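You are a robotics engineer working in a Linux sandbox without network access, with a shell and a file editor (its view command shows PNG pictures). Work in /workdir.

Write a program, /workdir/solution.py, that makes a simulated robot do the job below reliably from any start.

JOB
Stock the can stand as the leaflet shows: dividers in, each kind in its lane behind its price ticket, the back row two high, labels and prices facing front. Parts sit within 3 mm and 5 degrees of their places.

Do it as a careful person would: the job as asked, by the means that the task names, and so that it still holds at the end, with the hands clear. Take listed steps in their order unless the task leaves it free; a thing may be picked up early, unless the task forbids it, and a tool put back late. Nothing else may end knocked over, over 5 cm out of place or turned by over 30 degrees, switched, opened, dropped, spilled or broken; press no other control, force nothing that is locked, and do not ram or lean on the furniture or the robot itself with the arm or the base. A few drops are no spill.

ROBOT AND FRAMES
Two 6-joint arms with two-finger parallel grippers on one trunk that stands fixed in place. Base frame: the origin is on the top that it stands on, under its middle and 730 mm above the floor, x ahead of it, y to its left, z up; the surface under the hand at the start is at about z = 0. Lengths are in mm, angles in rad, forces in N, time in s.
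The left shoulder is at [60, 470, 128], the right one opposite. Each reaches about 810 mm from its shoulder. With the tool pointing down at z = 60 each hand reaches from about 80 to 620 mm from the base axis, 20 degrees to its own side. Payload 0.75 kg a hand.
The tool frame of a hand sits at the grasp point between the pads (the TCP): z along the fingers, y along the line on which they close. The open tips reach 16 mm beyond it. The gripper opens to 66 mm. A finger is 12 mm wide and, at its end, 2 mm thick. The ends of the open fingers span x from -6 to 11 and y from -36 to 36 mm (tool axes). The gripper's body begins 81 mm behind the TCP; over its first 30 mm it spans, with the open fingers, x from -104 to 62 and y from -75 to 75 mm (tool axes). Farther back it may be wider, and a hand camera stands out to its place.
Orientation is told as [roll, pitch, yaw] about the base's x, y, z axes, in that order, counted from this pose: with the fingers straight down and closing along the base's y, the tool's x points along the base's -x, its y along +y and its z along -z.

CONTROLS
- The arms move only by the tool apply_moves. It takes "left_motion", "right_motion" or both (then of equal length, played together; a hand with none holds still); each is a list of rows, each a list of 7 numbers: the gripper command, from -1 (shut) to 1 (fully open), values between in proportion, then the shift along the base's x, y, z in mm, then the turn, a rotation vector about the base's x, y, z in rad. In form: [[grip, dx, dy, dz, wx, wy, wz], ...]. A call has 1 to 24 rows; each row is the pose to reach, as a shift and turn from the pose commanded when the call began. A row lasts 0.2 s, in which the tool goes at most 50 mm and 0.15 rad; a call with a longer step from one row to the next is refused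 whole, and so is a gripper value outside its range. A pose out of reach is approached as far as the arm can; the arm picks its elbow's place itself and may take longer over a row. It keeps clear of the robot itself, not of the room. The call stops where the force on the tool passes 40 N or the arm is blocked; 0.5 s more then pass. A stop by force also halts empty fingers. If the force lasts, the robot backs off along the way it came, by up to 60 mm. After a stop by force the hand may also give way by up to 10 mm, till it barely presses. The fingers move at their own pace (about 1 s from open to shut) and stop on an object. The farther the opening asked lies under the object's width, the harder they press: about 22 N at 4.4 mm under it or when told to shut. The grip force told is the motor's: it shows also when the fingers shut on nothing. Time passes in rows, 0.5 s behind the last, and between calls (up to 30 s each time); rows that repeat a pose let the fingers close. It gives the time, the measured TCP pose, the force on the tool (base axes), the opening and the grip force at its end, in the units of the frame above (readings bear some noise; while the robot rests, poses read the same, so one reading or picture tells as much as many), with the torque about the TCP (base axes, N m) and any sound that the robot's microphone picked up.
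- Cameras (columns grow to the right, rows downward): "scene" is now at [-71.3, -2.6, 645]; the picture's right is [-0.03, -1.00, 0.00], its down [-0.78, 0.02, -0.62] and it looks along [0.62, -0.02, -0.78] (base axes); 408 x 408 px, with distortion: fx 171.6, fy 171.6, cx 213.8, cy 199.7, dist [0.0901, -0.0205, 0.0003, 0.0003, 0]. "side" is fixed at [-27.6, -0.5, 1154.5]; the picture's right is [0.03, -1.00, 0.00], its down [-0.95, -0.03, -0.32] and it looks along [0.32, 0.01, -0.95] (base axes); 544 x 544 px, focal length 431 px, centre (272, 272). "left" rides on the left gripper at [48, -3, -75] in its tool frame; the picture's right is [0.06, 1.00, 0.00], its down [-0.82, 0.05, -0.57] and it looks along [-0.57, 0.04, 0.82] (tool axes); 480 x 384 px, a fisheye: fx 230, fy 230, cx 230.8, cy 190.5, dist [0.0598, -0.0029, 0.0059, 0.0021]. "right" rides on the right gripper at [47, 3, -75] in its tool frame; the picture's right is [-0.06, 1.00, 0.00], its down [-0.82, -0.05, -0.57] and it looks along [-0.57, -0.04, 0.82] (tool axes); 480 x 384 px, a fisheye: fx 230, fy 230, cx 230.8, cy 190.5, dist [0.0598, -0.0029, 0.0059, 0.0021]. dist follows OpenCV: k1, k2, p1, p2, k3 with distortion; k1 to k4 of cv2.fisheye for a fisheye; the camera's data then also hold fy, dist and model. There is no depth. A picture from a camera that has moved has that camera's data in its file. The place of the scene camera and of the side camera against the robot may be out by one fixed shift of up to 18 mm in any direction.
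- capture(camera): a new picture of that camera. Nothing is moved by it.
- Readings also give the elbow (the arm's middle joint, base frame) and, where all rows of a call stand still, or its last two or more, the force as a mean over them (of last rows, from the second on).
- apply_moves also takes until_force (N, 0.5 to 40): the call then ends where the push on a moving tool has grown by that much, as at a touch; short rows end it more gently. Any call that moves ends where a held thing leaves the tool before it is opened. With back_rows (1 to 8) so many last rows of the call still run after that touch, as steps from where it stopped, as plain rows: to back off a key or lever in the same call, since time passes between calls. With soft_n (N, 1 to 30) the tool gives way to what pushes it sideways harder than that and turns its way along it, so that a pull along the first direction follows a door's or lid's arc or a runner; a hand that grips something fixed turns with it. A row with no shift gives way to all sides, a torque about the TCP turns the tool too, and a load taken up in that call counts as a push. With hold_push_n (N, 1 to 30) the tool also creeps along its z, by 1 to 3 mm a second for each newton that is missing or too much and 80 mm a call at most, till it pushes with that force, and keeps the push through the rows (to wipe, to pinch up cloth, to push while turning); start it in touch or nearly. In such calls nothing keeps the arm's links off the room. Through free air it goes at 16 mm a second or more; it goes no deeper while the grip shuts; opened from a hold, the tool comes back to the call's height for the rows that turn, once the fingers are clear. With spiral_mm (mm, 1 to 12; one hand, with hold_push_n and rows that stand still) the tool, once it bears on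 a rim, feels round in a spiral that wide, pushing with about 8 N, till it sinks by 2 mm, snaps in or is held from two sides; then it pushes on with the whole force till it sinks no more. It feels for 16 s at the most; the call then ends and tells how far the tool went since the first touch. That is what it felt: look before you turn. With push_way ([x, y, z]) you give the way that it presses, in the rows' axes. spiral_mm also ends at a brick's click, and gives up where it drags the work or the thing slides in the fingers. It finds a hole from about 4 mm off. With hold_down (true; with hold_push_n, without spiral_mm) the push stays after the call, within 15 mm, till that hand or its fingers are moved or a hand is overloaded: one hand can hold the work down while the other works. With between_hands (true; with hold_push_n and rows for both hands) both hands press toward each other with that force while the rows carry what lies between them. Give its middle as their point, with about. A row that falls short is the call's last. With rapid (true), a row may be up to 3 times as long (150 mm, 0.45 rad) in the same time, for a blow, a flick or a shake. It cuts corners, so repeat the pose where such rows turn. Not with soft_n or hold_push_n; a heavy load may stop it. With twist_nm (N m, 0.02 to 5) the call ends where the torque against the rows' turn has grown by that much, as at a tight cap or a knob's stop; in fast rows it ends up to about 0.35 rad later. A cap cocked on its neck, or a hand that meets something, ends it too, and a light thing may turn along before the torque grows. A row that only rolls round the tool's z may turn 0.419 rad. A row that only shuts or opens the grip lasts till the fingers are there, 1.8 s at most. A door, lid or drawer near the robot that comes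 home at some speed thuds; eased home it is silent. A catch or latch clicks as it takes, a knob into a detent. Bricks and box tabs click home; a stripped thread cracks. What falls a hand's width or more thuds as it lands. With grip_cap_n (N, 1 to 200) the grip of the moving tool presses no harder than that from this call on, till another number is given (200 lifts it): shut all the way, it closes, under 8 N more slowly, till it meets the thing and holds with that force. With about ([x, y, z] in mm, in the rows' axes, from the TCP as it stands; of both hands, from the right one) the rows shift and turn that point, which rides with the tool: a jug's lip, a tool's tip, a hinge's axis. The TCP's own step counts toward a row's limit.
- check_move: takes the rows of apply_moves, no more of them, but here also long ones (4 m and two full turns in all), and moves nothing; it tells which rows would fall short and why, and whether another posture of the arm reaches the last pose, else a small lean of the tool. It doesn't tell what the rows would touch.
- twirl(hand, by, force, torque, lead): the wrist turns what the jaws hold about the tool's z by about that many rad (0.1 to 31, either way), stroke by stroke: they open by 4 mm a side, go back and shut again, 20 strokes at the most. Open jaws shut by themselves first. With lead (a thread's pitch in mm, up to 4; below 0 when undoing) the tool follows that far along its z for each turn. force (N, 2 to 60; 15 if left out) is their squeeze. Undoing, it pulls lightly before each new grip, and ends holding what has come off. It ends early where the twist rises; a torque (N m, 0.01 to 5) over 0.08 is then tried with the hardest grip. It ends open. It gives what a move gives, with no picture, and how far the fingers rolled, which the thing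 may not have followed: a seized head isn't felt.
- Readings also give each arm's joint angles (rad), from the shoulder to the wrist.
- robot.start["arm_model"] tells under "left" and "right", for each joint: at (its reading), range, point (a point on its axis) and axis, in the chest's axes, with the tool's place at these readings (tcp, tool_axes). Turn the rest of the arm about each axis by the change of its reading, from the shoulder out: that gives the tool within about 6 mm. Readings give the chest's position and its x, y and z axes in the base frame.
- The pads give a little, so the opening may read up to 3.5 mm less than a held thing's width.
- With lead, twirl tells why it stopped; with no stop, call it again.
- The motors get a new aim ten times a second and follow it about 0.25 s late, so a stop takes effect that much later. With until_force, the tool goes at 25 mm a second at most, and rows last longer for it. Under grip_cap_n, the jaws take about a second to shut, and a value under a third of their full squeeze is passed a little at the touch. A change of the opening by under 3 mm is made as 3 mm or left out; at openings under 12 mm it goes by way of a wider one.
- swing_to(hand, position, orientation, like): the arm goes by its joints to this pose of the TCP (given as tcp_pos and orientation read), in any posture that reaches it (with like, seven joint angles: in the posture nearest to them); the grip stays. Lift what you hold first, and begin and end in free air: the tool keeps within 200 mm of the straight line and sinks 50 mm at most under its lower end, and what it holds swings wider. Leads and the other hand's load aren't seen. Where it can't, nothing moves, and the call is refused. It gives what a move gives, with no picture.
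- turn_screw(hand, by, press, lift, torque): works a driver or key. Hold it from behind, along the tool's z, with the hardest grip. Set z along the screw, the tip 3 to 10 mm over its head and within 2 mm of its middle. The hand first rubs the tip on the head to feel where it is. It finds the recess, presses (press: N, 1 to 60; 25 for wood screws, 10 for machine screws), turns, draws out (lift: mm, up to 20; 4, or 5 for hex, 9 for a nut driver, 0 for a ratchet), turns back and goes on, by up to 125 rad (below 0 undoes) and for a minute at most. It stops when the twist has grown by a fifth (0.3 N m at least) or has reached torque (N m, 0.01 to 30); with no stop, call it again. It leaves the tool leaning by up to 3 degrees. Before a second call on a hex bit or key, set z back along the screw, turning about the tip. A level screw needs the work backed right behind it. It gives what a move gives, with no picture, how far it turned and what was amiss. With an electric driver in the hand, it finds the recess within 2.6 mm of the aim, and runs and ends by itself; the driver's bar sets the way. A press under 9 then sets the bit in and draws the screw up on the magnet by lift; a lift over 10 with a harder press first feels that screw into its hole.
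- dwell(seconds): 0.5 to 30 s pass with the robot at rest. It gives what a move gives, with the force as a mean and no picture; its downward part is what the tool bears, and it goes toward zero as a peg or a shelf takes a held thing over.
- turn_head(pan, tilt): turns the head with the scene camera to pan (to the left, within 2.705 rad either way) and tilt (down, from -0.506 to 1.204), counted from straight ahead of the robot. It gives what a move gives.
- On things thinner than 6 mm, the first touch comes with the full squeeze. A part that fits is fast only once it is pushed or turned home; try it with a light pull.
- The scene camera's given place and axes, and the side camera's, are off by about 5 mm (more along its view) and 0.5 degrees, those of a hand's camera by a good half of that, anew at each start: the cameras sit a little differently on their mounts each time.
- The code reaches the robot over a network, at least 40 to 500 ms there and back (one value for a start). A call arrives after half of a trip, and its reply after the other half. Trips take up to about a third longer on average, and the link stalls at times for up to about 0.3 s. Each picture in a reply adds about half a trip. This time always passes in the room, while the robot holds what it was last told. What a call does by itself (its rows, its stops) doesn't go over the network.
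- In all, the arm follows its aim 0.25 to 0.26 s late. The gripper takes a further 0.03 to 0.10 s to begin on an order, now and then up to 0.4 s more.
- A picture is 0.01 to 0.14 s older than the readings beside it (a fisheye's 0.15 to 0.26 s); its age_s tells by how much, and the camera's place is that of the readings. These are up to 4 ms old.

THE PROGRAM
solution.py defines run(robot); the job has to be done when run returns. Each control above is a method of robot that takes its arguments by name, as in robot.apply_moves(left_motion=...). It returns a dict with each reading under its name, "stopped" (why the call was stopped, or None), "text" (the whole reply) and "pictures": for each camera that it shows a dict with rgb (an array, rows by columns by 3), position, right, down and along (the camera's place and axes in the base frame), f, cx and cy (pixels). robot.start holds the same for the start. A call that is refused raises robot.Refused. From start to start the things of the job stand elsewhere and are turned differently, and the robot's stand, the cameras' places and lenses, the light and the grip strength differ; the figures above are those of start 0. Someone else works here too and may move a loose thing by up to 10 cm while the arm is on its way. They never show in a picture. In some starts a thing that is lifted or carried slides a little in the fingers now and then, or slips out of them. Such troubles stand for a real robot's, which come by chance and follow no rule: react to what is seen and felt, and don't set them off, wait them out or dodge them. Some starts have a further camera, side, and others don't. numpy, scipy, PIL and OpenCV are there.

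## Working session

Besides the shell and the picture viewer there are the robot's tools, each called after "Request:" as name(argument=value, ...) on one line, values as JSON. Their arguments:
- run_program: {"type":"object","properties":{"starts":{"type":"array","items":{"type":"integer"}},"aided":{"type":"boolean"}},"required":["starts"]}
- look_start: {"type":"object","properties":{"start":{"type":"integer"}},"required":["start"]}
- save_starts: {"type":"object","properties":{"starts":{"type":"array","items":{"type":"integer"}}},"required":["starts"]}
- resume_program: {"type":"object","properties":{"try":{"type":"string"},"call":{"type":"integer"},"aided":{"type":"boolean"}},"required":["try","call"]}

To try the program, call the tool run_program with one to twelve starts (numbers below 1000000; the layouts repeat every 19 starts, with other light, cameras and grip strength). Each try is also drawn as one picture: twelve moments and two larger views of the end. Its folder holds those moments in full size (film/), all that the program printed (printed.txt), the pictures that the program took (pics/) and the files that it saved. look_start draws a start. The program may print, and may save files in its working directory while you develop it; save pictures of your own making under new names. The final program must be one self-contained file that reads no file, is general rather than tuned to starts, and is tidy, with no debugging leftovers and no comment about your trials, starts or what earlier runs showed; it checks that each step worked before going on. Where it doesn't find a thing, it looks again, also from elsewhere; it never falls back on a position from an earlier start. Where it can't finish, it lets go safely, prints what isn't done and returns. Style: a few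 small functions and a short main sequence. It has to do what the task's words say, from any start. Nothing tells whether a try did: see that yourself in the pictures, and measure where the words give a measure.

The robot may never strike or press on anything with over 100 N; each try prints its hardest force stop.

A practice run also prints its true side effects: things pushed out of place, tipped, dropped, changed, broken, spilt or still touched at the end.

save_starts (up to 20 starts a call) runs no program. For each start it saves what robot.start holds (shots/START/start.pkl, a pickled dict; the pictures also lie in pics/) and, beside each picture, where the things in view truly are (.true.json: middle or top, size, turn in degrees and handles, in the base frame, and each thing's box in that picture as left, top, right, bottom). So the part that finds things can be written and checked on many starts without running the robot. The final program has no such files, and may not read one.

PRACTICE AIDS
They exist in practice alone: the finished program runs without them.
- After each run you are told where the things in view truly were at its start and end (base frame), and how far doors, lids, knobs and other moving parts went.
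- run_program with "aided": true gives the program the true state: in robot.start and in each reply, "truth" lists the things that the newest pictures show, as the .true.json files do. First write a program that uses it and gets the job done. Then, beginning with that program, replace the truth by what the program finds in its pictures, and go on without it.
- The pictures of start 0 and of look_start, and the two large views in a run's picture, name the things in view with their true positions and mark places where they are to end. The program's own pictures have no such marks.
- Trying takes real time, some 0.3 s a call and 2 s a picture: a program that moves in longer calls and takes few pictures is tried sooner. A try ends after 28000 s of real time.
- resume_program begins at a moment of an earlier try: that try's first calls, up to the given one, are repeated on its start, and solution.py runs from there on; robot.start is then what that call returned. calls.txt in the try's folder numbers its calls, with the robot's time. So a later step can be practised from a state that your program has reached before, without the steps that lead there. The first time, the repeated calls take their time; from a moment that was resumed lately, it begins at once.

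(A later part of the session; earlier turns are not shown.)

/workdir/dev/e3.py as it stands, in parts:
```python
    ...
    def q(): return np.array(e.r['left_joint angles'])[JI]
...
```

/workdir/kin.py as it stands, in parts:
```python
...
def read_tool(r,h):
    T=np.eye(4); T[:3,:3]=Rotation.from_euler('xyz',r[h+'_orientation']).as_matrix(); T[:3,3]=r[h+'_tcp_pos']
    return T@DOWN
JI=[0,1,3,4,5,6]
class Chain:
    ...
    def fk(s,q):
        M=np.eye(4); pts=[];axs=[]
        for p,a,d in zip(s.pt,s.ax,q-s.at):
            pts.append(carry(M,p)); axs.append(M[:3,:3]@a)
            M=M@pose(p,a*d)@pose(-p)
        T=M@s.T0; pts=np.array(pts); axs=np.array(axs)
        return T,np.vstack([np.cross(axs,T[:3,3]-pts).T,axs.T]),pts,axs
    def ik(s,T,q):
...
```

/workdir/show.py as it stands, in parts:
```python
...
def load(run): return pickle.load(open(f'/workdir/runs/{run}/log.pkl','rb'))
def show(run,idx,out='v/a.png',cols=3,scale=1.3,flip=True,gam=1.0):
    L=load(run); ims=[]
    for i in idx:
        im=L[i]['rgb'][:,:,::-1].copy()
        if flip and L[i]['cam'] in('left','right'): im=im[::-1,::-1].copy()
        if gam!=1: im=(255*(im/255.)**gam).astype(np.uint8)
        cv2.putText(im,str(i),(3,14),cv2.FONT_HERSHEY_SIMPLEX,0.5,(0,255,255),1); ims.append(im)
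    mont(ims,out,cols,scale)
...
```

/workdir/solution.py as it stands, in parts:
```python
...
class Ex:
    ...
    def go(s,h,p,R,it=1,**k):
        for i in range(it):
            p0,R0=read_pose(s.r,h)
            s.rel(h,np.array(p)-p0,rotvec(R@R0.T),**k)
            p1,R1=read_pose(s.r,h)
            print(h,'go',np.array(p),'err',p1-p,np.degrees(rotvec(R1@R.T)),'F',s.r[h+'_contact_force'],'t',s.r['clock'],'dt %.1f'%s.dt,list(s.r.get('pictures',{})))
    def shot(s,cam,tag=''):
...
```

View /workdir/v/a.png

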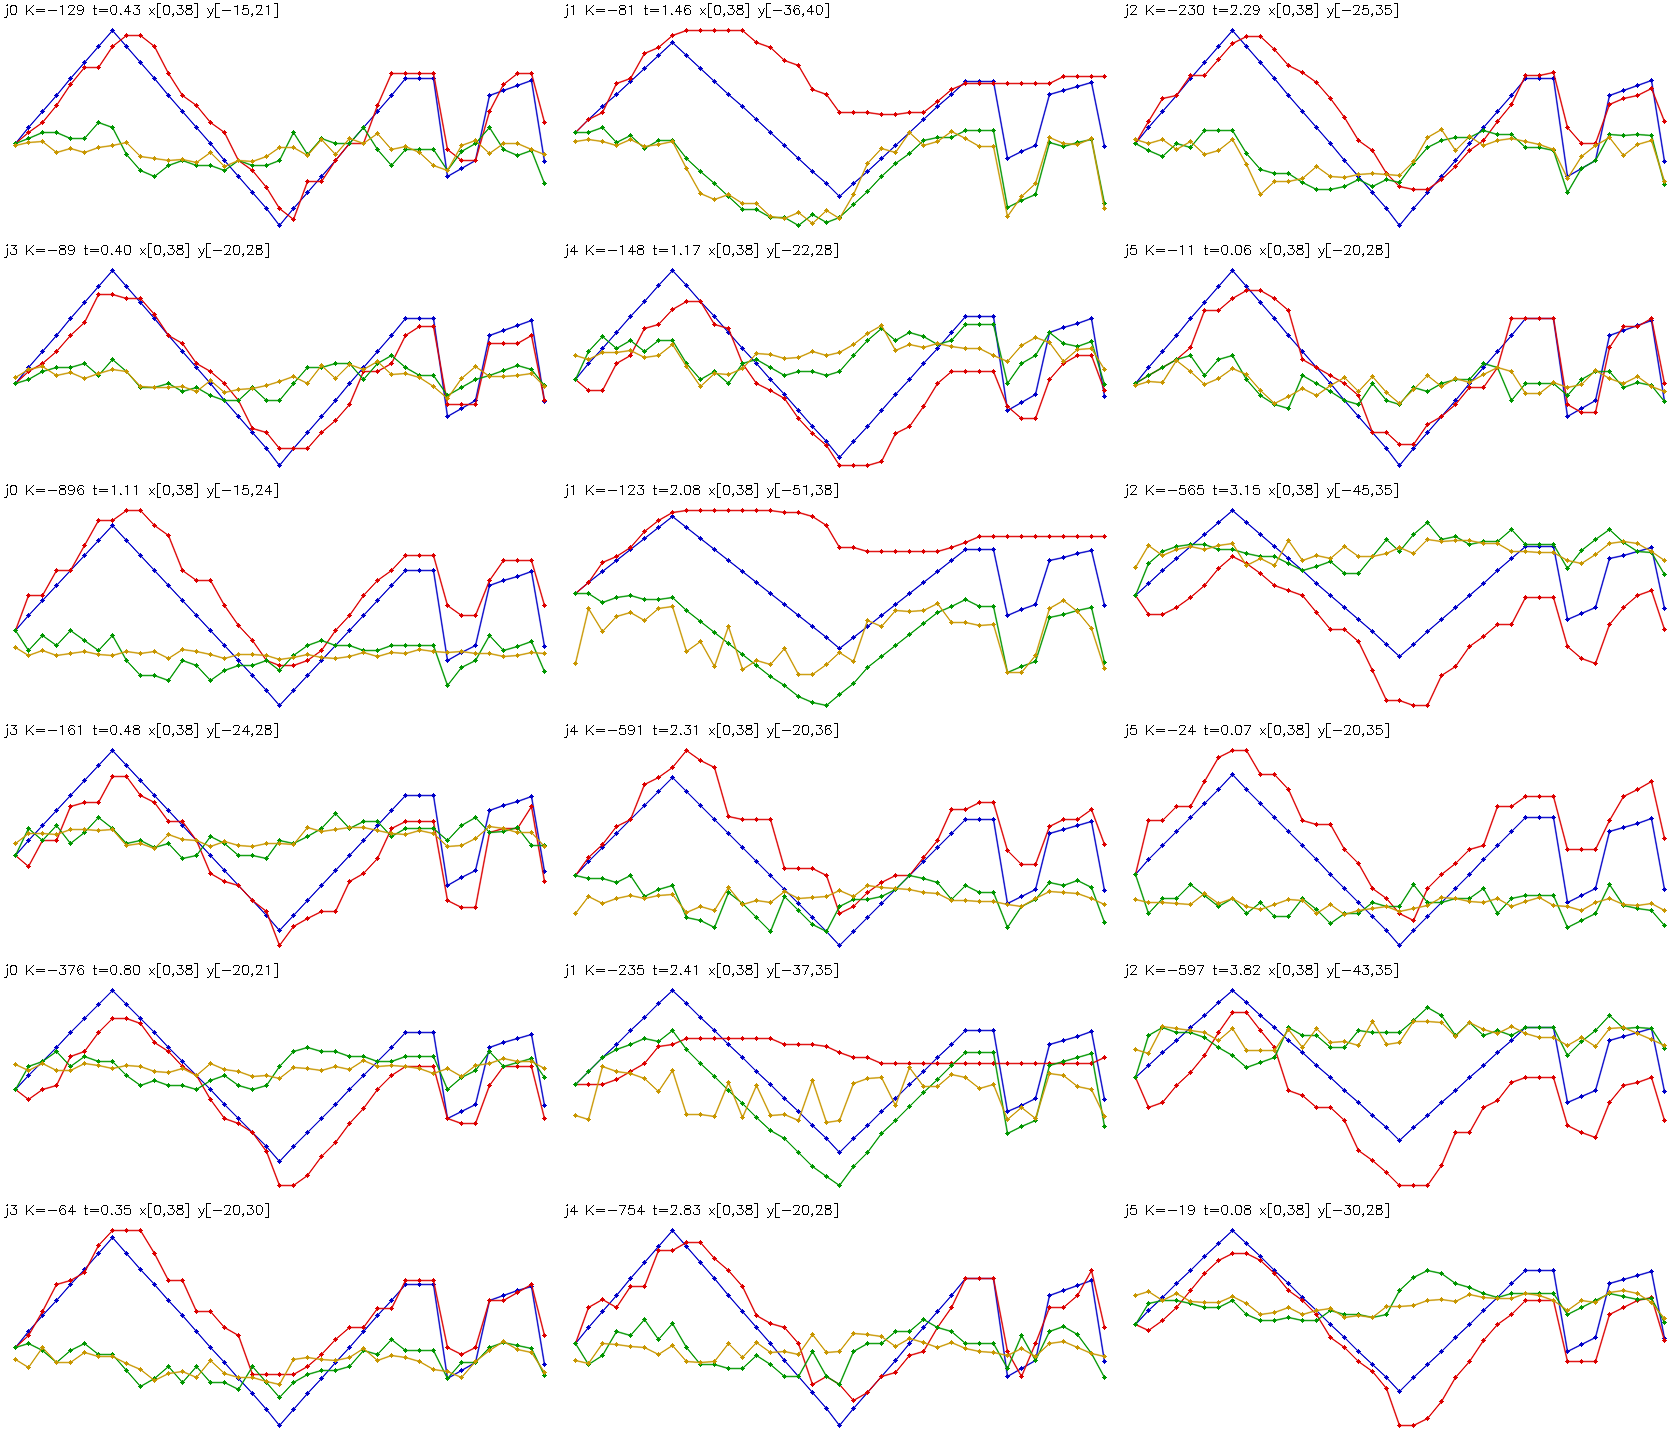

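```bash
cd /workdir; cat > t9.py <<'E'
from kin import *
import pickle
np.set_printoptions(precision=1)
start,rec=pickle.load(open('runs/006_start1/rec.pkl','rb')); c=Chain(start,'left')
R=rec[1]
qc=np.array([a for a,r in R]); q=np.array([c.ik(read_tool(r,'left'),np.array(r['left_joint angles'])[JI])[0] for a,r in R])
for i in range(1,len(R)):
    A,B=c.fk(qc[i-1])[0],c.fk(qc[i])[0]; a,b=read_tool(R[i-1][1],'left'),read_tool(R[i][1],'left')
    print(i,'%4.0f'%(1e3*(qc[i]-qc[i-1])[0]),1e3*(q[i]-q[i-1]),'cmd',B[:3,3]-A[:3,3],'got',b[:3,3]-a[:3,3],R[i][1]['left_contact_force'])
E
python3 t9.py
```

```text
1    3 [ 6.   4.5 -5.5 -5.8  3.  16. ] cmd [-2.5 -0.2 -4.8] got [-1.3 -2.  -0.2] [0.7, -1.8, 3.6]
2    3 [ 0.6  9.1 -2.6  8.4  5.6 -0.3] cmd [-2.5 -0.1 -4.8] got [-1.5 -0.9 -4.8] [-2.2, 5.0, -0.7]
3    3 [4.2 3.6 3.8 1.4 4.9 1.8] cmd [-2.5 -0.1 -4.8] got [-2.6 -0.2 -3.5] [-1.1, 0.8, 1.6]
4    3 [1.5 3.6 3.6 5.9 3.  1.1] cmd [-2.5 -0.  -4.7] got [-2.  -0.1 -3.7] [0.9, -0.8, 2.3]
5    3 [3.8 6.5 6.1 2.2 7.  9.4] cmd [-2.6  0.  -4.7] got [-2.9  0.5 -5.9] [0.2, 1.5, 1.1]
6    3 [ 5.2  4.2  7.7 -0.6  2.3  6.4] cmd [-2.6  0.1 -4.7] got [-2.9 -0.1 -4.8] [1.0, -1.7, 3.2]
7    3 [1.5 4.9 3.  7.3 6.6 1.6] cmd [-2.6  0.1 -4.6] got [-2.5  0.4 -4.3] [1.5, -2.6, 3.3]
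8   -3 [ 0.8  1.1 -1.6  1.   3.1 -0.6] cmd [ 2.6 -0.1  4.6] got [-0.6 -0.1 -0.2] [-6.8, 11.6, -3.5]
9   -3 [-0.5  0.6 -2.5 -6.6 -3.6 -6.1] cmd [ 2.6 -0.1  4.7] got [ 1.8 -0.4  1.1] [-3.7, 5.0, -0.9]
10   -3 [-3.2  1.  -7.4 -1.3 -1.8 -0.3] cmd [ 2.6 -0.   4.7] got [ 2.4 -0.5  2.1] [-5.1, 8.5, -4.2]
11   -3 [ -2.1  -0.   -2.3  -5.5 -14.1  -4.1] cmd [2.5 0.  4.7] got [ 3.1 -1.8  1.6] [4.9, -9.2, 2.4]
12   -3 [-6.3 -1.   0.9 -0.9 -3.  -7.4] cmd [2.5 0.1 4.8] got [3.  1.7 0.4] [-1.6, 4.6, -4.1]
13   -3 [-1.2  0.1 -7.9 -4.5  1.7 -1.2] cmd [2.5 0.1 4.8] got [ 1.8 -0.2  2.9] [0.3, 0.5, -2.3]
14   -3 [-1.3  0.3 -8.4 -7.   0.1 -1.8] cmd [2.5 0.2 4.8] got [ 2.4 -0.3  3.2] [-1.6, 1.9, -3.1]
15   -3 [ -4.   -0.2  -1.8  -2.5 -13.   -6.4] cmd [2.4 0.2 4.9] got [ 3.3 -1.1  1.4] [2.9, -6.7, -0.2]
16   -3 [-3.4 -2.3 -2.  -2.6 -1.4 -4.2] cmd [2.4 0.3 4.9] got [2.1 0.9 2.2] [0.5, -1.2, -3.8]
17   -3 [ -4.   -3.  -11.9  -2.4  -1.2  -6.2] cmd [2.4 0.3 4.9] got [ 3.1 -0.3  5.9] [0.4, -0.8, -4.1]
18   -3 [ -3.4  -0.5 -14.1  -2.2   0.6  -4.8] cmd [2.4 0.4 5. ] got [ 2.9 -0.6  5.3] [0.9, -1.7, -2.9]
19   -3 [ -1.2 -12.    0.  -10.4 -10.5  -2.3] cmd [2.3 0.4 5. ] got [2.5 0.3 7.8] [2.8, -6.6, -0.8]
20    3 [-0.8 -1.4  0.7  6.9  1.  -3.1] cmd [-2.3 -0.4 -5. ] got [-0.9  0.  -0.1] [0.0, -1.4, -3.0]
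21    3 [ 1.2  1.2 -1.6 -0.6  3.1 10.8] cmd [-2.4 -0.4 -5. ] got [-0.5 -0.1 -0.2] [5.9, -7.4, 2.6]
22    3 [ 3.  -0.2 10.4  1.6  5.5  3.9] cmd [-2.4 -0.3 -4.9] got [-2.8  1.3 -3.9] [4.4, -7.7, 2.3]
23    3 [ 3.6 -0.8  4.8  2.   0.6  2.6] cmd [-2.4 -0.3 -4.9] got [-2.3 -0.5 -1.4] [3.6, -6.8, 3.5]
24    3 [ 2.8 -1.5 10.8  6.7 -0.9  3.1] cmd [-2.4 -0.2 -4.9] got [-3.1  0.  -3.4] [3.7, -5.9, 3.3]
25    3 [3.5 1.8 1.6 3.  6.  2.1] cmd [-2.5 -0.2 -4.8] got [-2.5 -0.2 -2. ] [2.7, -2.3, 2.7]
26    3 [ 3.  -0.6  5.6  3.4  3.4 10.3] cmd [-2.5 -0.1 -4.8] got [-2.6  0.2 -2. ] [1.0, -2.7, 3.6]
27    3 [ 0.9  2.8 -0.9  9.4 10.8 -1.1] cmd [-2.5 -0.1 -4.8] got [-2.6  0.5 -2.3] [-1.4, 3.1, 0.5]
28    3 [ 4.2 -0.3 14.5 -0.6 -2.7  5.5] cmd [-2.5 -0.  -4.7] got [-2.7  0.5 -4.6] [-1.2, 2.2, 0.8]
29    0 [ 0.5  3.4 -1.  -0.3  2.6 -0.4] cmd [0. 0. 0.] got [-0.2  0.  -1.5] [-0.6, 3.6, 0.3]
30    0 [-0.2  0.7 -0.7  1.9  0.8 -0.5] cmd [0. 0. 0.] got [-0.2 -0.1 -0.3] [-1.4, 3.6, 0.3]
31  -18 [-10.5   0.1 -20.2 -21.3 -15.1 -15.6] cmd [14.9  0.9 28.9] got [10.8 -0.6  9. ] [-1.8, 3.0, -4.0]
32    2 [-1.  -0.7 -5.  -1.  -2.9 -1.2] cmd [-1.2 -0.1 -2.5] got [ 1.2 -0.8  2.3] [-3.3, 6.1, -5.3]
33    2 [ 0.   1.  -3.3 -0.   2.5  0. ] cmd [-1.2 -0.1 -2.4] got [ 0.1 -0.1  0.5] [-0.1, 0.7, -2.5]
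34   12 [ 5.5 -0.9 17.1 20.3  9.8  9.1] cmd [ -9.9  -0.6 -19.3] got [-7.8  0.8 -7.3] [2.8, -2.9, 2.9]
35    1 [4.5 0.2 7.7 0.9 1.2 6.8] cmd [-0.8 -0.  -1.4] got [-2.8 -0.1 -2.8] [2.2, -4.1, 4.3]
36    1 [-0.3  0.2  5.5  0.6 -0.5  1.8] cmd [-0.8 -0.  -1.4] got [-0.4  0.8 -2. ] [2.1, -3.8, 3.3]
37    1 [ 0.3  1.  -0.6  4.6  4.1  1.3] cmd [-0.8 -0.  -1.4] got [-1.1  0.1 -0.8] [-0.3, 1.8, 0.1]
38  -15 [ -7.8   0.1 -15.6 -19.7  -9.9 -13.5] cmd [12.5  0.7 24. ] got [8.6 0.  7.1] [-2.3, 3.3, -3.7]
```

```bash
cd /workdir
mkdir -p src; cat > src/10_geometry.py <<'E'
"""Stocks the can stand: dividers, price tickets, back row, front row, top row.

All places are given in the stand's frame: the origin is on the table under the middle of the
stand's front, x points to its back, y to the robot's left, z up. A part's frame has its origin
in the middle of its foot and lies parallel to the stand's when the part is in its place.
"""
import base64
import itertools
import zlib

import cv2
import numpy as np
from scipy.spatial import ConvexHull
from scipy.spatial.transform import Rotation

DEG = np.pi / 180


# ---------------------------------------------------------------- poses

def pose(shift=(0, 0, 0), turn=(0, 0, 0)):
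    """A 4 x 4 pose from a shift and a rotation vector."""
    T = np.eye(4)
    T[:3, :3] = cv2.Rodrigues(np.array(turn, float))[0]
    T[:3, 3] = shift
    return T


def flat(x, y, z=0.0, yaw=0.0):
    return pose((x, y, z), (0, 0, yaw))


def frame(origin, axes):
    """The pose with this origin and these (rounded) axes."""
    u, _, v = np.linalg.svd(np.array(axes, float).T)
    T = pose(origin)
    T[:3, :3] = u @ v
    return T


def inv(T):
    back = np.eye(4)
    back[:3, :3] = T[:3, :3].T
    back[:3, 3] = -T[:3, :3].T @ T[:3, 3]
    return back


def carry(T, points):
    return np.asarray(points, float) @ T[:3, :3].T + T[:3, 3]


def six(T):
    """A pose as shift and rotation vector."""
    return np.concatenate([T[:3, 3], Rotation.from_matrix(T[:3, :3]).as_rotvec()])


def gap(A, B):
    """The shift and turn that lead from pose A to pose B, in the outer frame's axes."""
    return np.concatenate([B[:3, 3] - A[:3, 3], six(B @ inv(A))[3:]])


def moved(T, step):
    """Pose T shifted, and turned about its own origin, in the outer frame's axes."""
    step = np.concatenate([step, np.zeros(6 - len(step))])
    return pose(T[:3, 3] + step[:3], step[3:]) @ pose(-T[:3, 3]) @ T


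def yaw_of(T):
    return np.arctan2(T[1, 0] - T[0, 1], T[0, 0] + T[1, 1])


def wrap(angle):
    return (angle + np.pi) % (2 * np.pi) - np.pi


def doubt(shift, turn, about=np.eye(4)):
    """Covariance of a pose from deviations (mm, degrees) along the axes of the frame 'about'."""
    R = about[:3, :3]
    lever = np.block([[R, np.cross(about[:3, 3], R.T).T], [np.zeros((3, 3)), R]])
    sigma = np.concatenate([np.broadcast_to(shift, 3), np.broadcast_to(turn, 3) * DEG])
    return lever @ np.diag(sigma ** 2) @ lever.T


DOWN = np.diag([-1.0, 1.0, -1.0, 1.0])


def hand_pose(point, heading, tilt):
    """Fingertips at a point, pointing down and tilted toward the heading; they close across it."""
    return flat(*point, heading) @ pose(turn=(0, -tilt, 0)) @ DOWN

E
cat > src/20_shapes.py <<'E'

# ---------------------------------------------------------------- shapes of the things

PITCH, LIP_BACK, RAIL_FRONT, RAIL_BACK, WALL_FRONT, WALL_BACK = 68.2, 20.3, 82.4, 100.3, 162.6, 174.9
LIP_TOP, FRONT_FLOOR, RAIL_TOP, BACK_FLOOR, WALL_TOP = 27.1, 17.4, 60.6, 52.9, 100.1
INNER, OUTER, TICKET_SLOT = 132.7, 142.0, 10.2
CAN_RADIUS, CAN_HEIGHT, TICKET_HEIGHT = 26.5, 88.0, 40.0
DIVIDER_SIDE = [(-70, 0), (70, 0), (70, 90), (35, 90), (-70, 42)]


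class Shape:
    """Convex solids, and sample points on the edges that a camera sees of them."""

    def __init__(self):
        self.solids, self.corners = [], []
        self.samples = np.zeros((0, 3, 3))

    def solid(self, corners):
        corners = np.array(corners, float)
        self.corners.append(corners)
        self.solids.append(np.unique(ConvexHull(corners).equations.round(6), axis=0))

    def prism(self, side, y0, y1):
        self.solid([(x, y, z) for x, z in side for y in (y0, y1)])

    def box(self, x0, x1, y0, y1, top):
        self.prism([(x0, 0), (x1, 0), (x1, top), (x0, top)], y0, y1)

    def line(self, *corners, dark=(0, 0, 0), step=4.0):
        """Adds edges; 'dark' points to their darker side where that is known."""
        for a, b in itertools.pairwise(np.array(corners, float)):
            length = np.linalg.norm(b - a)
            shares = np.linspace(0, 1, max(1, int(length / step)) + 2)[1:-1]
            rows = [(a + share * (b - a), (b - a) / length * step, dark) for share in shares]
            self.samples = np.concatenate([self.samples, rows])

    def edges(self, eye):
        """The samples (point, step along the edge, darker side) that the shape itself leaves in view."""
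        return self.samples[~self.hides(eye, self.samples[:, 0], -0.3)]

    def hides(self, eye, points, grow):
        """Which points lie behind or within the shape, grown by some mm, as seen from the eye."""
        hit = np.zeros(len(points), bool)
        for planes in self.solids:
            rate = (points - eye) @ planes[:, :3].T
            rate[np.abs(rate) < 1e-9] = 1e-9
            reach = (grow - planes[:, 3] - planes[:, :3] @ eye) / rate
            enter = np.where(rate < 0, reach, 0).max(1, initial=0)
            hit |= enter < np.where(rate > 0, reach, 1).min(1, initial=1)
        return hit


class CanShape(Shape):
    """A can: its outline depends on where it is seen from."""

    def __init__(self):
        super().__init__()
        self.solid(np.concatenate([self.ring(np.arange(16) * np.pi / 8, z)[:, 0] for z in (0, CAN_HEIGHT)]))

    @staticmethod
    def ring(angles, z, radius=CAN_RADIUS):
        out = np.stack([np.cos(angles), np.sin(angles), 0 * angles], 1)
        along = np.cross((0, 0, 1), out) * 2.0
        return np.stack([out * radius + (0, 0, z), along, 0 * out], 1)

    def edges(self, eye):
        facing = np.arctan2(eye[1], eye[0])
        half = np.arccos(min(1.0, CAN_RADIUS / np.hypot(eye[0], eye[1])))
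        turns = np.linspace(-np.pi, np.pi, 80, endpoint=False)
        front = np.abs(turns) < half
        parts = [self.ring(facing + turns[front], 0.5)]
        parts.append(self.ring(facing + turns[~front if eye[2] > CAN_HEIGHT else front], CAN_HEIGHT - 0.5))
        if half > 0.3:
            for z in np.arange(5, CAN_HEIGHT - 4, 3.0):
                parts.append(self.ring(facing + np.array([-half, half]), z, CAN_RADIUS - 0.5))
                parts[-1][:, 1] = (0, 0, 3)
        return np.concatenate(parts)


def stand_shape():
    shape = Shape()
    shape.box(0, LIP_BACK, -INNER, INNER, LIP_TOP)
    shape.box(WALL_FRONT, WALL_BACK, -INNER, INNER, WALL_TOP)
    for x, z in (0, 0), (0, LIP_TOP), (LIP_BACK, LIP_TOP), (WALL_FRONT, WALL_TOP), (WALL_BACK, WALL_TOP):
        shape.line((x, -INNER, z), (x, INNER, z))
    front = [(LIP_BACK, FRONT_FLOOR), (RAIL_FRONT, FRONT_FLOOR), (RAIL_FRONT, RAIL_TOP), (RAIL_BACK, RAIL_TOP)]
    back = [(RAIL_BACK, BACK_FLOOR), (WALL_FRONT, BACK_FLOOR)]
    for lane in range(4):
        middle = (1.5 - lane) * PITCH
        right, left = middle - PITCH / 2 + 3.35, middle + PITCH / 2 - 3.35
        for (x0, top), (x1, _) in front[:2], front[2:], back:
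            shape.box(x0, x1, right, left, top)
        for x, z in front[1:] + back[1:]:
            shape.line((x, right, z), (x, left, z))
        for y, slot in (right, -int(lane < 3)), (left, int(lane > 0)):
            for steps in front, back:
                shape.line(*[(x, y, z) for x, z in steps], dark=(0, slot, 0))
        for side in -1, 1:
            x, y = TICKET_SLOT + 1.8 * side, middle + 25.9 * side
            shape.line((x, middle - 25.9, LIP_TOP), (x, middle + 25.9, LIP_TOP), dark=(-side, 0, 0))
            shape.line((TICKET_SLOT - 2, y, LIP_TOP), (TICKET_SLOT + 2, y, LIP_TOP), dark=(0, -side, 0))
    wall = [(0.3, 0), (WALL_BACK, 0), (WALL_BACK, WALL_TOP), (129.5, WALL_TOP), (0.3, 45.6)]
    inside = [(WALL_FRONT, BACK_FLOOR), (WALL_FRONT, WALL_TOP)] + wall[3:] + [(0.3, LIP_TOP)]
    for side in -1, 1:
        shape.prism(wall, side * INNER, side * OUTER)
        shape.line(*[(x, side * OUTER, z) for x, z in wall + wall[:1]])
        shape.line(*[(x, side * INNER, z) for x, z in inside])
    return shape


def divider_shape():
    shape = Shape()
    shape.prism(DIVIDER_SIDE, -3, 3)
    for y in -3, 3:
        shape.line(*[(x, y, z) for x, z in [(70, 20)] + DIVIDER_SIDE[2:] + DIVIDER_SIDE[:1]], step=2.5)
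    for x, z in DIVIDER_SIDE[0], DIVIDER_SIDE[2]:
        shape.line((x, -2, z), (x, 2, z), step=1.0)
    return shape


def ticket_shape():
    shape = Shape()
    shape.box(-1.5, 1.5, -25, 25, TICKET_HEIGHT)
    for x in -1.5, 1.5:
        shape.line((x, -25, 0), (x, -25, TICKET_HEIGHT), (x, 25, TICKET_HEIGHT), (x, 25, 0), (x, -25, 0), step=2.0)
    for y, z in itertools.product((-25, 25), (0, TICKET_HEIGHT)):
        shape.line((-1, y, z), (1, y, z), step=1.0)
    return shape


def finger_shape(opening):
    """Both fingers in the fingertips' frame: z along them, y as they close, x toward the camera."""
    shape = Shape()
    wedge = [(x, y, 0) for x in (-4.8, 4.8) for y in (0, 2.3)]
    wedge += [(x, y, z) for x, z, outer in ((15.5, -53, 25), (9, -69, 30), (-30, -69, 30)) for y in (6.7, outer)]
    root = [(15, -53), (23, -59), (25, -67), (21, -77), (17, -100), (-31, -100), (-31, -69)]
    for side in -1, 1:
        put = np.diag([1.0, side, 1.0, 1.0]) @ pose((0, opening / 2, 0))
        shape.solid(carry(put, wedge))
        shape.solid(carry(put, [(x, y, z) for x, z in root for y in (6.5, 33)]))
        shape.line(*carry(put, [(-30, 6.9, -68.7), (-4.8, -0.1, 0), (4.8, -0.1, 0)]), step=1.5)
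        shape.line(*carry(put, [(4.8, 2.3, 0), (12.9, 19.25, -39.75)]), step=1.5)
    shape.edges = lambda eye: shape.samples
    return shape


STAND, DIVIDER, TICKET, CAN = stand_shape(), divider_shape(), ticket_shape(), CanShape()

E
cat > src/30_vision.py <<'E'

# ---------------------------------------------------------------- fitting shapes to pictures

class View:
    """A picture, its lens, its camera's pose, and the things known to stand in the way."""

    def __init__(self, picture):
        self.rgb = picture["rgb"]
        self.told = frame(picture["position"], [picture["right"], picture["down"], picture["along"]])
        self.pose = self.told
        self.fisheye = picture.get("model") == "fisheye"
        self.dist = np.concatenate([picture.get("dist", []), np.zeros(4)])
        self.focal = np.array([picture["f"], picture.get("fy", picture["f"])])
        self.centre = np.array([picture["cx"], picture["cy"]]) - 0.5
        log = np.log(cv2.GaussianBlur(self.rgb.astype(np.float32), (0, 0), 0.7) + 40)
        red, green, blue = log.transpose(2, 0, 1)
        self.tones = np.dstack([log.mean(2), 0.7 * (red - green), 0.7 * (blue - (red + green) / 2)])
        self.in_hand, self.around, self.edge_maps = [], [], {}

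    def pixels(self, T, points):
        """Where points of the frame T show."""
        local = carry(inv(self.pose) @ T, points)
        off, k = np.hypot(local[..., 0], local[..., 1]) + 1e-9, self.dist
        if self.fisheye:
            t = np.arctan2(off, local[..., 2])
            bent = t * (1 + t ** 2 * (k[0] + t ** 2 * (k[1] + t ** 2 * (k[2] + t ** 2 * k[3]))))
        else:
            t = np.minimum(off / np.maximum(local[..., 2], 1e-3), 1.9)
            bent = t * (1 + t ** 2 * (k[0] + t ** 2 * k[1]))
        return local[..., :2] * (bent / off)[..., None] * self.focal + self.centre

    def inside(self, uv):
        framed = np.all((uv > 4) & (uv < np.array(self.rgb.shape[1::-1]) - 5), -1)
        return framed & (np.linalg.norm(uv - self.centre, axis=-1) < (250 if self.fisheye else 999))

    def eye(self, T):
        return (inv(T) @ self.pose)[:3, 3]

    def shows(self, T, points, but=None):
        """Which points of the frame T are in the picture and not hidden by anything known."""
        seen = self.inside(self.pixels(T, points))
        blocks = self.around + [(key, shape, self.pose @ P, grow) for key, shape, P, grow in self.in_hand]
        for key, shape, P, grow in blocks:
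            if key is not but:
                seen[seen] = ~shape.hides(self.eye(P), carry(inv(P) @ T, points[seen]), grow)
        return seen

    def edge_map(self, blur):
        """Strength of the edges across each of eight directions, less its local level."""
        if blur not in self.edge_maps:
            gx, gy = (cv2.Sobel(self.tones, cv2.CV_32F, i, 1 - i, scale=1 / 8) for i in (1, 0))
            maps = []
            for c, s in [(float(np.cos(a)), float(np.sin(a))) for a in np.arange(8) * np.pi / 8]:
                across, along = ((gx * c + gy * s) ** 2).sum(2), ((gy * c - gx * s) ** 2).sum(2)
                strength = np.maximum(across - 2 * along, 0) / (across + 0.03 ** 2)
                maps.append(cv2.GaussianBlur(strength, (0, 0), blur) - cv2.GaussianBlur(strength, (0, 0), 3 * blur + 1))
            self.edge_maps[blur] = np.array(maps)
        return self.edge_maps[blur]


def sample(image, uv):
    uv = uv.astype(np.float32)
    return cv2.remap(image, uv[..., 0], uv[..., 1], cv2.INTER_LINEAR, borderMode=cv2.BORDER_REPLICATE)


def outline(view, shape, T, but):
    """The shape's visible edge samples: points, pixels, unit normals, darker side, weight."""
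    samples = shape.edges(view.eye(T))
    points, along, dark = samples[view.shows(T, samples[:, 0], but)].transpose(1, 0, 2)
    uv = view.pixels(T, points)
    tangent = (view.pixels(T, points + 0.1 * along) - uv) * 10
    length = np.linalg.norm(tangent, axis=1) + 1e-9
    normal = tangent[:, ::-1] * (-1, 1) / length[:, None]
    darker = np.sign(((view.pixels(T, points + 0.2 * dark) - uv) * normal).sum(1).round(9))
    return points, uv, normal, darker, np.minimum(length / 4, 1)


def edge_peaks(view, uv, normal, darker, reach):
    """Offsets and strengths of the picture's edges along each normal."""
    steps = np.arange(-reach - 2, reach + 3.0)
    line = uv[:, None] + steps[:, None] * normal[:, None]
    profile = sum(sample(view.tones, line + k * normal[:, None, ::-1] * (1, -1)) for k in (-1.5, 0, 1.5)) / 3
    slope = (profile[:, 2:] - profile[:, :-2]) / 2
    signed = np.maximum(-darker[:, None] * slope[..., 0], 0)
    rise = np.where(darker[:, None] == 0, np.linalg.norm(slope, axis=2), signed)
    a, b, c = rise[:, :-2], rise[:, 1:-1], rise[:, 2:]
    peak = (b > a) & (b >= c)
    offset = steps[2:-2] + peak * 0.5 * (a - c) / np.minimum(a - 2 * b + c, -1e-9)
    return offset, peak * b ** 2 / (b ** 2 + 0.03 ** 2)


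class Fit:
    """A shape's pose in a picture, the share of its outline found there, and how firmly that fixes it."""

    def __init__(self, T, support=0.0, amount=0.0, firmness=np.zeros((6, 6))):
        self.pose, self.support, self.amount, self.firmness = T, support, amount, firmness


def refine(view, shape, start, prior, spread, but, reaches):
    """Draws the shape's outline onto the nearest edges of the picture, weighed against the prior pose."""
    T, pull = start, np.linalg.inv(spread)
    for reach in reaches:
        points, uv, normal, darker, weight = outline(view, shape, T, but)
        if len(points) < 8:
            return Fit(start)
        offset, strength = edge_peaks(view, uv, normal, darker, reach)
        flow = np.stack([((view.pixels(T @ pose(e[:3], e[3:]), points) - uv) * normal).sum(1) / e.sum()
                         for e in np.diag([0.1] * 3 + [0.001] * 3)], 1)
        away, step = six(inv(prior) @ T), np.zeros(6)
        for width in np.geomspace(reach / 2, max(reach / 6, 0.6), 6):
            match = strength * np.exp(-0.5 * ((offset - (flow @ step)[:, None]) / width) ** 2)
            found = match.sum(1)
            trust = weight * found / (found + 0.15) / (2 * width) ** 2
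            firmness = flow.T @ (flow * trust[:, None])
            target = (match * offset).sum(1) / (found + 1e-9)
            step = np.linalg.solve(firmness + pull, flow.T @ (trust * target) - pull @ away)
        T = T @ pose(step[:3], step[3:])
    return Fit(T, np.minimum(found, 1) @ weight / weight.sum(), weight.sum(), firmness)


def edge_scores(view, shape, T, steps, but, blur):
    """How well the shape's outline meets edges after each of many small steps (shift, turn) from T."""
    points, _, normal, _, weight = outline(view, shape, T, but)
    if weight.sum() < 4:
        return np.zeros(len(steps))
    some = np.searchsorted(np.cumsum(weight), np.linspace(0.01, 0.99, min(160, len(points))) * weight.sum())
    way = np.round(np.arctan2(normal[some, 1], normal[some, 0]) * 8 / np.pi).astype(int) % 8
    turns = Rotation.from_rotvec(steps[:, 3:]).as_matrix()
    uv = view.pixels(T, points[some] @ turns.transpose(0, 2, 1) + steps[:, None, :3])
    u, v = np.clip(uv.round().astype(int), 0, np.array(view.rgb.shape[1::-1]) - 1).transpose(2, 0, 1)
    return view.edge_map(blur)[way, v, u].mean(1)


def locate(view, shape, prior, spread, but=None, draws=0):
    """The best fit of a shape near a prior pose; with draws, that many poses of the spread are tried first."""
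    starts = [prior]
    if draws:
        steps = np.random.default_rng(0).multivariate_normal(np.zeros(6), spread, draws)
        best = np.argsort(-edge_scores(view, shape, prior, steps, but, 2.0 if view.fisheye else 1.0))[:6]
        starts += [prior @ pose(step[:3], step[3:]) for step in steps[best]]
    reaches = (8, 4, 3) if view.fisheye else (3, 2)
    fits = [refine(view, shape, start, prior, spread, but, reaches) for start in starts]
    return max(fits, key=lambda fit: fit.support - 0.002 * oddness(prior, fit.pose, spread))


def oddness(prior, T, spread):
    away = six(inv(prior) @ T)
    return away @ np.linalg.solve(spread, away)

E
cat > src/40_arm.py <<'E'

# ---------------------------------------------------------------- the arms

JOINTS = [0, 1, 3, 4, 5, 6]
FINGERTIPS = pose((3.4, 0, 15))
OPEN, SHUT = 66.0, 0.0


class Trouble(Exception):
    """A step did not work."""


class Arm:
    """One arm. Its readings are corrected by offsets that the pictures of the stand teach."""

    def __init__(self, robot, name, state, own):
        self.robot, self.name, self.state, self.own = robot, name, state, own
        model = robot.start["arm_model"][name]
        chest = frame(robot.start["chest position"], robot.start["chest axes"])
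        self.q = self.zero = np.array(model["at"])[JOINTS]
        self.limits = np.array(model["range"])[JOINTS].T
        self.points = carry(chest, np.array(model["point"])[JOINTS])
        axes = np.array(model["axis"])[JOINTS] @ chest[:3, :3].T
        self.axes = axes / np.linalg.norm(axes, axis=1, keepdims=True)
        self.tool = chest @ frame(model["tcp"], model["tool_axes"])
        self.side = 1 if name == "left" else -1
        self.lag, self.bias = np.zeros(6), np.eye(4)
        self.grip, self.held, self.hold = OPEN, None, None
        self.told_mount = inv(self.read(robot.start)) @ View(robot.start["pictures"][name]).told
        self.mount = inv(FINGERTIPS) @ self.told_mount

    def chain(self, q):
        """The TCP's pose in the base frame at these joint angles, and its Jacobian."""
        T, points, axes = np.eye(4), [], []
        for point, axis, turn in zip(self.points, self.axes, q - self.zero):
            points.append(carry(T, point))
            axes.append(T[:3, :3] @ axis)
            joint = pose(point, axis * turn)
            joint[:3, 3] -= joint[:3, :3] @ point
            T = T @ joint
        T = T @ self.tool
        return T, np.vstack([np.cross(axes, T[:3, 3] - points).T, np.transpose(axes)])

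    def solve(self, T, q):
        """The joint angles near q that bring the TCP nearest to a pose in the base frame."""
        scale = np.array([1, 1, 1, 200, 200, 200])
        for _ in range(30):
            now, jacobian = self.chain(q)
            miss, jacobian = gap(now, T) * scale, jacobian * scale[:, None]
            if np.abs(miss).max() < 0.02:
                break
            step = np.linalg.solve(jacobian.T @ jacobian + 25 * np.eye(6), jacobian.T @ miss)
            q = np.clip(q + step * min(1, 0.4 / np.abs(step).max()), *self.limits)
            q[2] = max(q[2], 0.22)
        return q

    def read(self, reply):
        turn = Rotation.from_euler("xyz", reply[self.name + "_orientation"]).as_rotvec()
        T = pose(reply[self.name + "_tcp_pos"], turn) @ DOWN
        self.q = self.solve(T, np.array(reply[self.name + "_joint angles"])[JOINTS])
        self.opening = reply[self.name + "_opening"]
        return T

    def offsets(self, state):
        """The base's pose, the joints' offsets and the fingertips' pose on the TCP."""
        own = state[self.own]
        return flat(state[0], state[1], 0, state[2]), own[:6], FINGERTIPS @ pose(own[6:9], own[9:])

    def modelled(self, state):
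        base, joints, tips = self.offsets(state)
        return base @ self.chain(self.q + joints)[0] @ tips

    @property
    def tips(self):
        """The fingertips' true pose."""
        return self.modelled(self.state) @ self.bias

    @property
    def shoulder(self):
        return carry(self.offsets(self.state)[0], self.points[1])

    def aims(self, path):
        """The poses to command along a path: each joint is led by the play that its friction makes."""
        base, joints, tips = self.offsets(self.state)
        q, lag, aims = self.q, self.lag, []
        for T in path:
            goal = self.solve(inv(base) @ T @ inv(tips @ self.bias), q + joints) - joints
            share = np.clip((np.abs(goal - q) - 0.0005) / (0.3 * self.play(goal)), 0, 1)
            q, lag = goal, lag + share * (np.sign(goal - q) * self.play(goal) - lag)
            aims.append(q + lag)
        return aims

    def play(self, q):
        lever = np.linalg.norm((self.chain(q)[0][:3, 3] - self.points[1])[:2])
        return np.array([2.5, 5 + 0.032 * lever, 3.5, 2, 3, 2]) / 1000

    def command(self, aims, pace=40.0, rest=1, free=True):
        """Plays joint aims as rows of at most 'pace' mm, and keeps track of how the joints lag."""
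        poses = [self.chain(self.q + self.lag)[0]]
        for aim in aims:
            last, step = poses[-1], gap(poses[-1], self.chain(aim)[0])
            count = int(max(np.linalg.norm(step[:3]) / pace, np.linalg.norm(step[3:]) / 0.14)) + 1
            poses += [moved(last, step * (i + 1) / count) for i in range(count)]
        poses += [poses[-1]] * rest
        for first in range(0, len(poses) - 1, 24):
            rows = [[self.grip / 33 - 1, *map(float, gap(poses[first], T))] for T in poses[first + 1:first + 25]]
            reply = self.robot.apply_moves(**{self.name + "_motion": rows})
            self.read(reply)
            if reply["stopped"]:
                self.lag = np.zeros(6)
                raise Trouble(f"the {self.name} arm was stopped: {reply['stopped']}")
        self.lag = aims[-1] - self.q
        if free:
            self.lag = np.clip(self.lag, -self.play(self.q), self.play(self.q))

    def glide(self, *goals, pace=35.0, free=True):
        """Moves the fingertips through poses along straight lines."""
        path = [self.tips]
        for goal in goals:
            last, step = path[-1], gap(path[-1], goal)
            count = int(max(np.linalg.norm(step[:3]) / pace, np.linalg.norm(step[3:]) / 0.12)) + 1
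            path += [moved(last, step * (i + 1) / count) for i in range(count)]
        self.command(self.aims(path[1:]), min(49.0, 1.4 * pace), free=free)

    def settle(self, goal, within=1.0, point=np.eye(4), tries=5):
        """Corrects until the frame 'point' of the hand is that near (mm) to where the goal puts it."""
        for _ in range(tries):
            miss = gap(self.tips @ point, goal @ point)
            if np.hypot(*miss[:2]) < within and abs(miss[2]) < 2 + within and np.abs(miss[3:]).max() < 0.01 * (1 + within):
                return
            self.glide(goal)

    def set_grip(self, opening):
        rows = 2 + int(abs(opening - self.opening) / 13) if opening > self.opening else 4
        self.grip = opening
        self.command([self.q + self.lag], rest=rows, free=False)

E
cat > src/50_scene.py <<'E'

# ---------------------------------------------------------------- what is known of the scene

class Scene:
    """The robot, its calibration against the stand, and the parts as last seen."""

    def __init__(self, robot):
        self.robot, self.parts = robot, []
        self.state = np.zeros(27)
        one_arm = [0.5 * DEG] * 3 + [3 * DEG, 2 * DEG, 3 * DEG] + [1.2] * 3 + [0.3 * DEG] * 3
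        self.spread = np.diag(np.array([14, 14, 1.5 * DEG] + one_arm * 2) ** 2)
        self.left = Arm(robot, "left", self.state, slice(3, 15))
        self.right = Arm(robot, "right", self.state, slice(15, 27))
        self.arms = self.left, self.right

    def capture(self, camera):
        view = View(self.robot.capture(camera=camera)["pictures"][camera])
        view.around = [(STAND, STAND, np.eye(4), 0.5)]
        view.around += [(part, part.shape, part.pose, 1.0) for part in self.parts if part.pose is not None]
        return view

    def look(self, arm, draws=0):
        """A picture from a hand; what it shows of the stand corrects the arm's calibration."""
        view = self.capture(arm.name)
        q = arm.solve(view.told @ inv(arm.told_mount), arm.q)
        arm.q, arm.lag = q, arm.lag + arm.q - q
        view.pose = arm.modelled(self.state) @ arm.mount
        view.in_hand = [(arm, finger_shape(arm.opening), inv(arm.mount), 1.5)]
        if arm.held:
            view.in_hand.append((arm.held, arm.held.shape, inv(arm.mount) @ arm.hold, 2.0))
        self.calibrate(arm, view, draws)
        arm.bias = inv(arm.modelled(self.state)) @ view.pose @ inv(arm.mount)
        return view

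    def calibrate(self, arm, view, draws):
        """One step of a Kalman filter: the stand's pose in the picture against the expected one."""
        back, steps = inv(arm.modelled(self.state)), 0.01 * np.sqrt(np.diag(self.spread))
        slope = np.stack([-six(arm.modelled(self.state + step) @ back) / step.sum() for step in np.diag(steps)], 1)
        spread = slope @ self.spread @ slope.T + doubt(0.7, 0.2, view.pose)
        view.fit = fit = locate(view, STAND, np.eye(4), spread, STAND, draws)
        view.sure = fit.amount > 40 and fit.support > 0.42 and oddness(np.eye(4), fit.pose, spread) < 60
        if view.sure:
            gain = self.spread @ slope.T
            self.state += gain @ np.linalg.solve(spread, six(fit.pose))
            self.spread -= gain @ np.linalg.solve(spread + np.linalg.inv(fit.firmness + 1e-6 * np.eye(6)), gain.T)
            view.pose = inv(fit.pose) @ view.pose


def find_stand(scene):
    """Finds the stand in the head camera's picture, and so the robot's place in the stand's frame."""
    for pan, tilt in (0, 0.95), (0.3, 0.8), (-0.3, 0.8):
        scene.robot.turn_head(pan=pan, tilt=tilt)
        view = scene.capture("scene")
        grid = np.array([(x, y, 0, 0, 0, 0) for x in range(-120, 121, 5) for y in range(-120, 121, 5)], float)
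        starts = []
        for y, yaw in itertools.product((-120, 120), np.arange(-24, 25, 4) * DEG):
            scores = edge_scores(view, STAND, flat(320, y, 0, yaw), grid, STAND, 1.0)
            starts.append((scores.max(), flat(320, y, 0, yaw) @ pose(grid[scores.argmax(), :3])))
        starts = [T for _, T in sorted(starts, key=lambda start: -start[0])[:6]]
        fits = [locate(view, STAND, T, doubt(8, (0.6, 0.6, 4)), STAND) for T in starts]
        fit = max(fits, key=lambda fit: fit.support)
        if fit.support > 0.4:
            base = inv(flat(*fit.pose[:2, 3], 0, yaw_of(fit.pose)))
            scene.state[:3] = *base[:2, 3], yaw_of(base)
            scene.head = inv(fit.pose)
            return
    raise Trouble("the stand was not found")


def calibrate_arm(scene, arm):
    """Learns the camera's mount from the fingers, and the joints' offsets from views of the stand."""
    sure, side = 0, arm.side
    for x, y, z, heading, tilt in (0, 130, 190, 35, 5), (10, 150, 170, 85, 10), (-10, 70, 160, 5, 20), (-40, 150, 230, 50, 0):
        arm.glide(hand_pose((x, side * y, z), -side * heading * DEG, tilt * DEG))
        if not sure:
            view = scene.capture(arm.name)
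            view.pose, view.around = arm.mount, []
            fit = locate(view, finger_shape(arm.opening), np.eye(4), doubt(3.5, 0.3, arm.mount), draws=1500)
            if fit.support < 0.6:
                continue
            arm.mount = inv(fit.pose) @ arm.mount
        sure += scene.look(arm, draws=6000).sure
        if sure == 3:
            return
    raise Trouble(f"the {arm.name} hand's camera did not make out the stand")


def park(arm):
    """Takes the hand up and back to its own side."""
    x, y, _ = arm.shoulder
    goal = hand_pose((x + 200, y - arm.side * 130, 290), -arm.side * 30 * DEG, 0)
    arm.glide(goal)

E
cat > dev/tail.py <<'E'

# ================= dev logging
import pickle, time, sys, os
np.set_printoptions(precision=1, suppress=True, linewidth=170)
LOG = dict(views=[], moves=[]); LF = open('dev.txt', 'w'); CLOCK = [0, 0]
def log(*a): print(f'[{CLOCK[1]} {CLOCK[0]:.0f}s]', *a, file=LF, flush=True)
def d6(v): return np.r_[v[:3], np.degrees(v[3:])]
class Spy:
    def __init__(s, r): s.r = r; s.start = r.start; s.Refused = r.Refused; s.truth = r.start.get('truth')
    def __getattr__(s, n):
        def f(**k):
            r = getattr(s.r, n)(**k); CLOCK[1] += 1; CLOCK[0] = r.get('clock', CLOCK[0]); s.truth = r.get('truth', s.truth)
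            if n == 'capture':
                p = r['pictures'][k['camera']]; LOG['views'].append(dict(pic={a: b for a, b in p.items() if a != 'rgb'}, cam=k['camera'], truth=r.get('truth'), call=CLOCK[1], fits=[]))
            else:
                s.last = r
                if r.get('stopped') or any(w in r['text'] for w in ('sound', 'short', 'heard', 'left the')): log('TEXT', [l for l in r['text'].split('\n') if not l.startswith(('left_', 'right_', 'chest', 'head', 'clock')) and 'allow a turn' not in l])
            return r
        return f
_look, _locate, _command, _capture = Scene.look, locate, Arm.command, Scene.capture
def shape_name(s): return {id(STAND): 'STAND', id(CAN): 'CAN', id(DIVIDER): 'DIVIDER', id(TICKET): 'TICKET'}.get(id(s), 'FINGERS')
def capture(self, camera):
    v = _capture(self, camera); v.rec = LOG['views'][-1]; v.rec['pose'] = v.pose
    v.rec['around'] = [(shape_name(s), P, g, getattr(k, 'kind', None)) for k, s, P, g in v.around]
    return v
def look(self, arm, *a, **k):
    before = arm.tips; v = _look(self, arm, *a, **k)
    v.rec.update(pose=v.pose, mount=arm.mount, opening=arm.opening, state=self.state.copy(), q=arm.q, held=arm.held and (shape_name(arm.held.shape), arm.hold, arm.held.kind))
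    log('look', arm.name, 'sure' if v.sure else 'UNSURE', 'sup %.2f amt %.0f' % (v.fit.support, v.fit.amount), 'bias', d6(six(arm.bias)), 'jump', d6(gap(before, arm.tips)))
    return v
def locate(view, shape, prior, spread, *a, **k):
    f = _locate(view, shape, prior, spread, *a, **k)
    if hasattr(view, 'rec'): view.rec['fits'].append(dict(shape=shape_name(shape), cam=view.pose, prior=prior, spread=spread, pose=f.pose, support=f.support, amount=f.amount))
    return f
def command(self, aims, *a, **k):
    q0, lag0 = self.q, self.lag
    try: _command(self, aims, *a, **k)
    finally: LOG['moves'].append(dict(arm=self.name, q0=q0, lag0=lag0, aims=aims, q=self.q, held=self.held is not None, free=k.get('free', True), call=CLOCK[1], opening=self.opening, force=self.robot.last[self.name + '_contact_force']))
_glide = Arm.glide
def glide(self, *goals, **k):
    _glide(self, *goals, **k); log('  glide', self.name, goals[-1][:3, 3], 'miss', d6(gap(goals[-1], self.tips)), 'op %.1f' % self.opening, 'F', self.robot.last[self.name + '_contact_force'])
Scene.look, Scene.capture, Arm.command, Arm.glide = look, capture, command, glide
def dev(main):
    def run(robot):
        LOG['start'] = {k: v for k, v in robot.start.items() if k != 'pictures'}; t = time.time()
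        try: main(Spy(robot))
        finally: pickle.dump(LOG, open('dev.pkl', 'wb')); log('real %.0f s, cpu %.0f' % (time.time() - t, time.process_time()))
    return run
E
cat > dev/m1.py <<'E'
def main(robot):
    scene = Scene(robot); find_stand(scene); log('base', scene.state[:3])
    for arm in scene.arms: park(arm)
    scene.capture('scene').rec['pose'] = None; LOG['head'] = scene.head
    for arm in scene.arms:
        calibrate_arm(scene, arm); log('state', scene.state[:2], np.degrees(scene.state[2]), np.degrees(scene.state[arm.own][:6]), scene.state[arm.own][6:9])
        s = arm.side
        for x, y, z, h, t in (-20, 230, 200, 0, 0), (-40, 230, 130, 0, 10), (0, 400, 230, 0, 0), (-60, 400, 160, 0, 15), (20, 330, 170, -50, 20), (60, 420, 170, 60, 10), (100, 440, 170, 100, 0):
            arm.glide(hand_pose((x, s * y, z), -s * h * DEG, t * DEG)); scene.look(arm)
        arm.glide(moved(arm.tips, (0, 0, 80))); park(arm)
    LOG['state'] = scene.state
run = dev(main)
E
cat > build.sh <<'E'
#!/bin/bash
# build.sh [dev main files]: no argument = final program
cd /workdir; cat src/*.py > core.py
if [ $# = 0 ]; then cp core.py solution.py; else cat core.py dev/tail.py "$@" > solution.py; fi
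python3 -c "import ast;ast.parse(open('/workdir/solution.py').read())" && python3 -c "import core"
E
chmod +x build.sh; ./build.sh dev/m1.py
```

```text
(no output)
```

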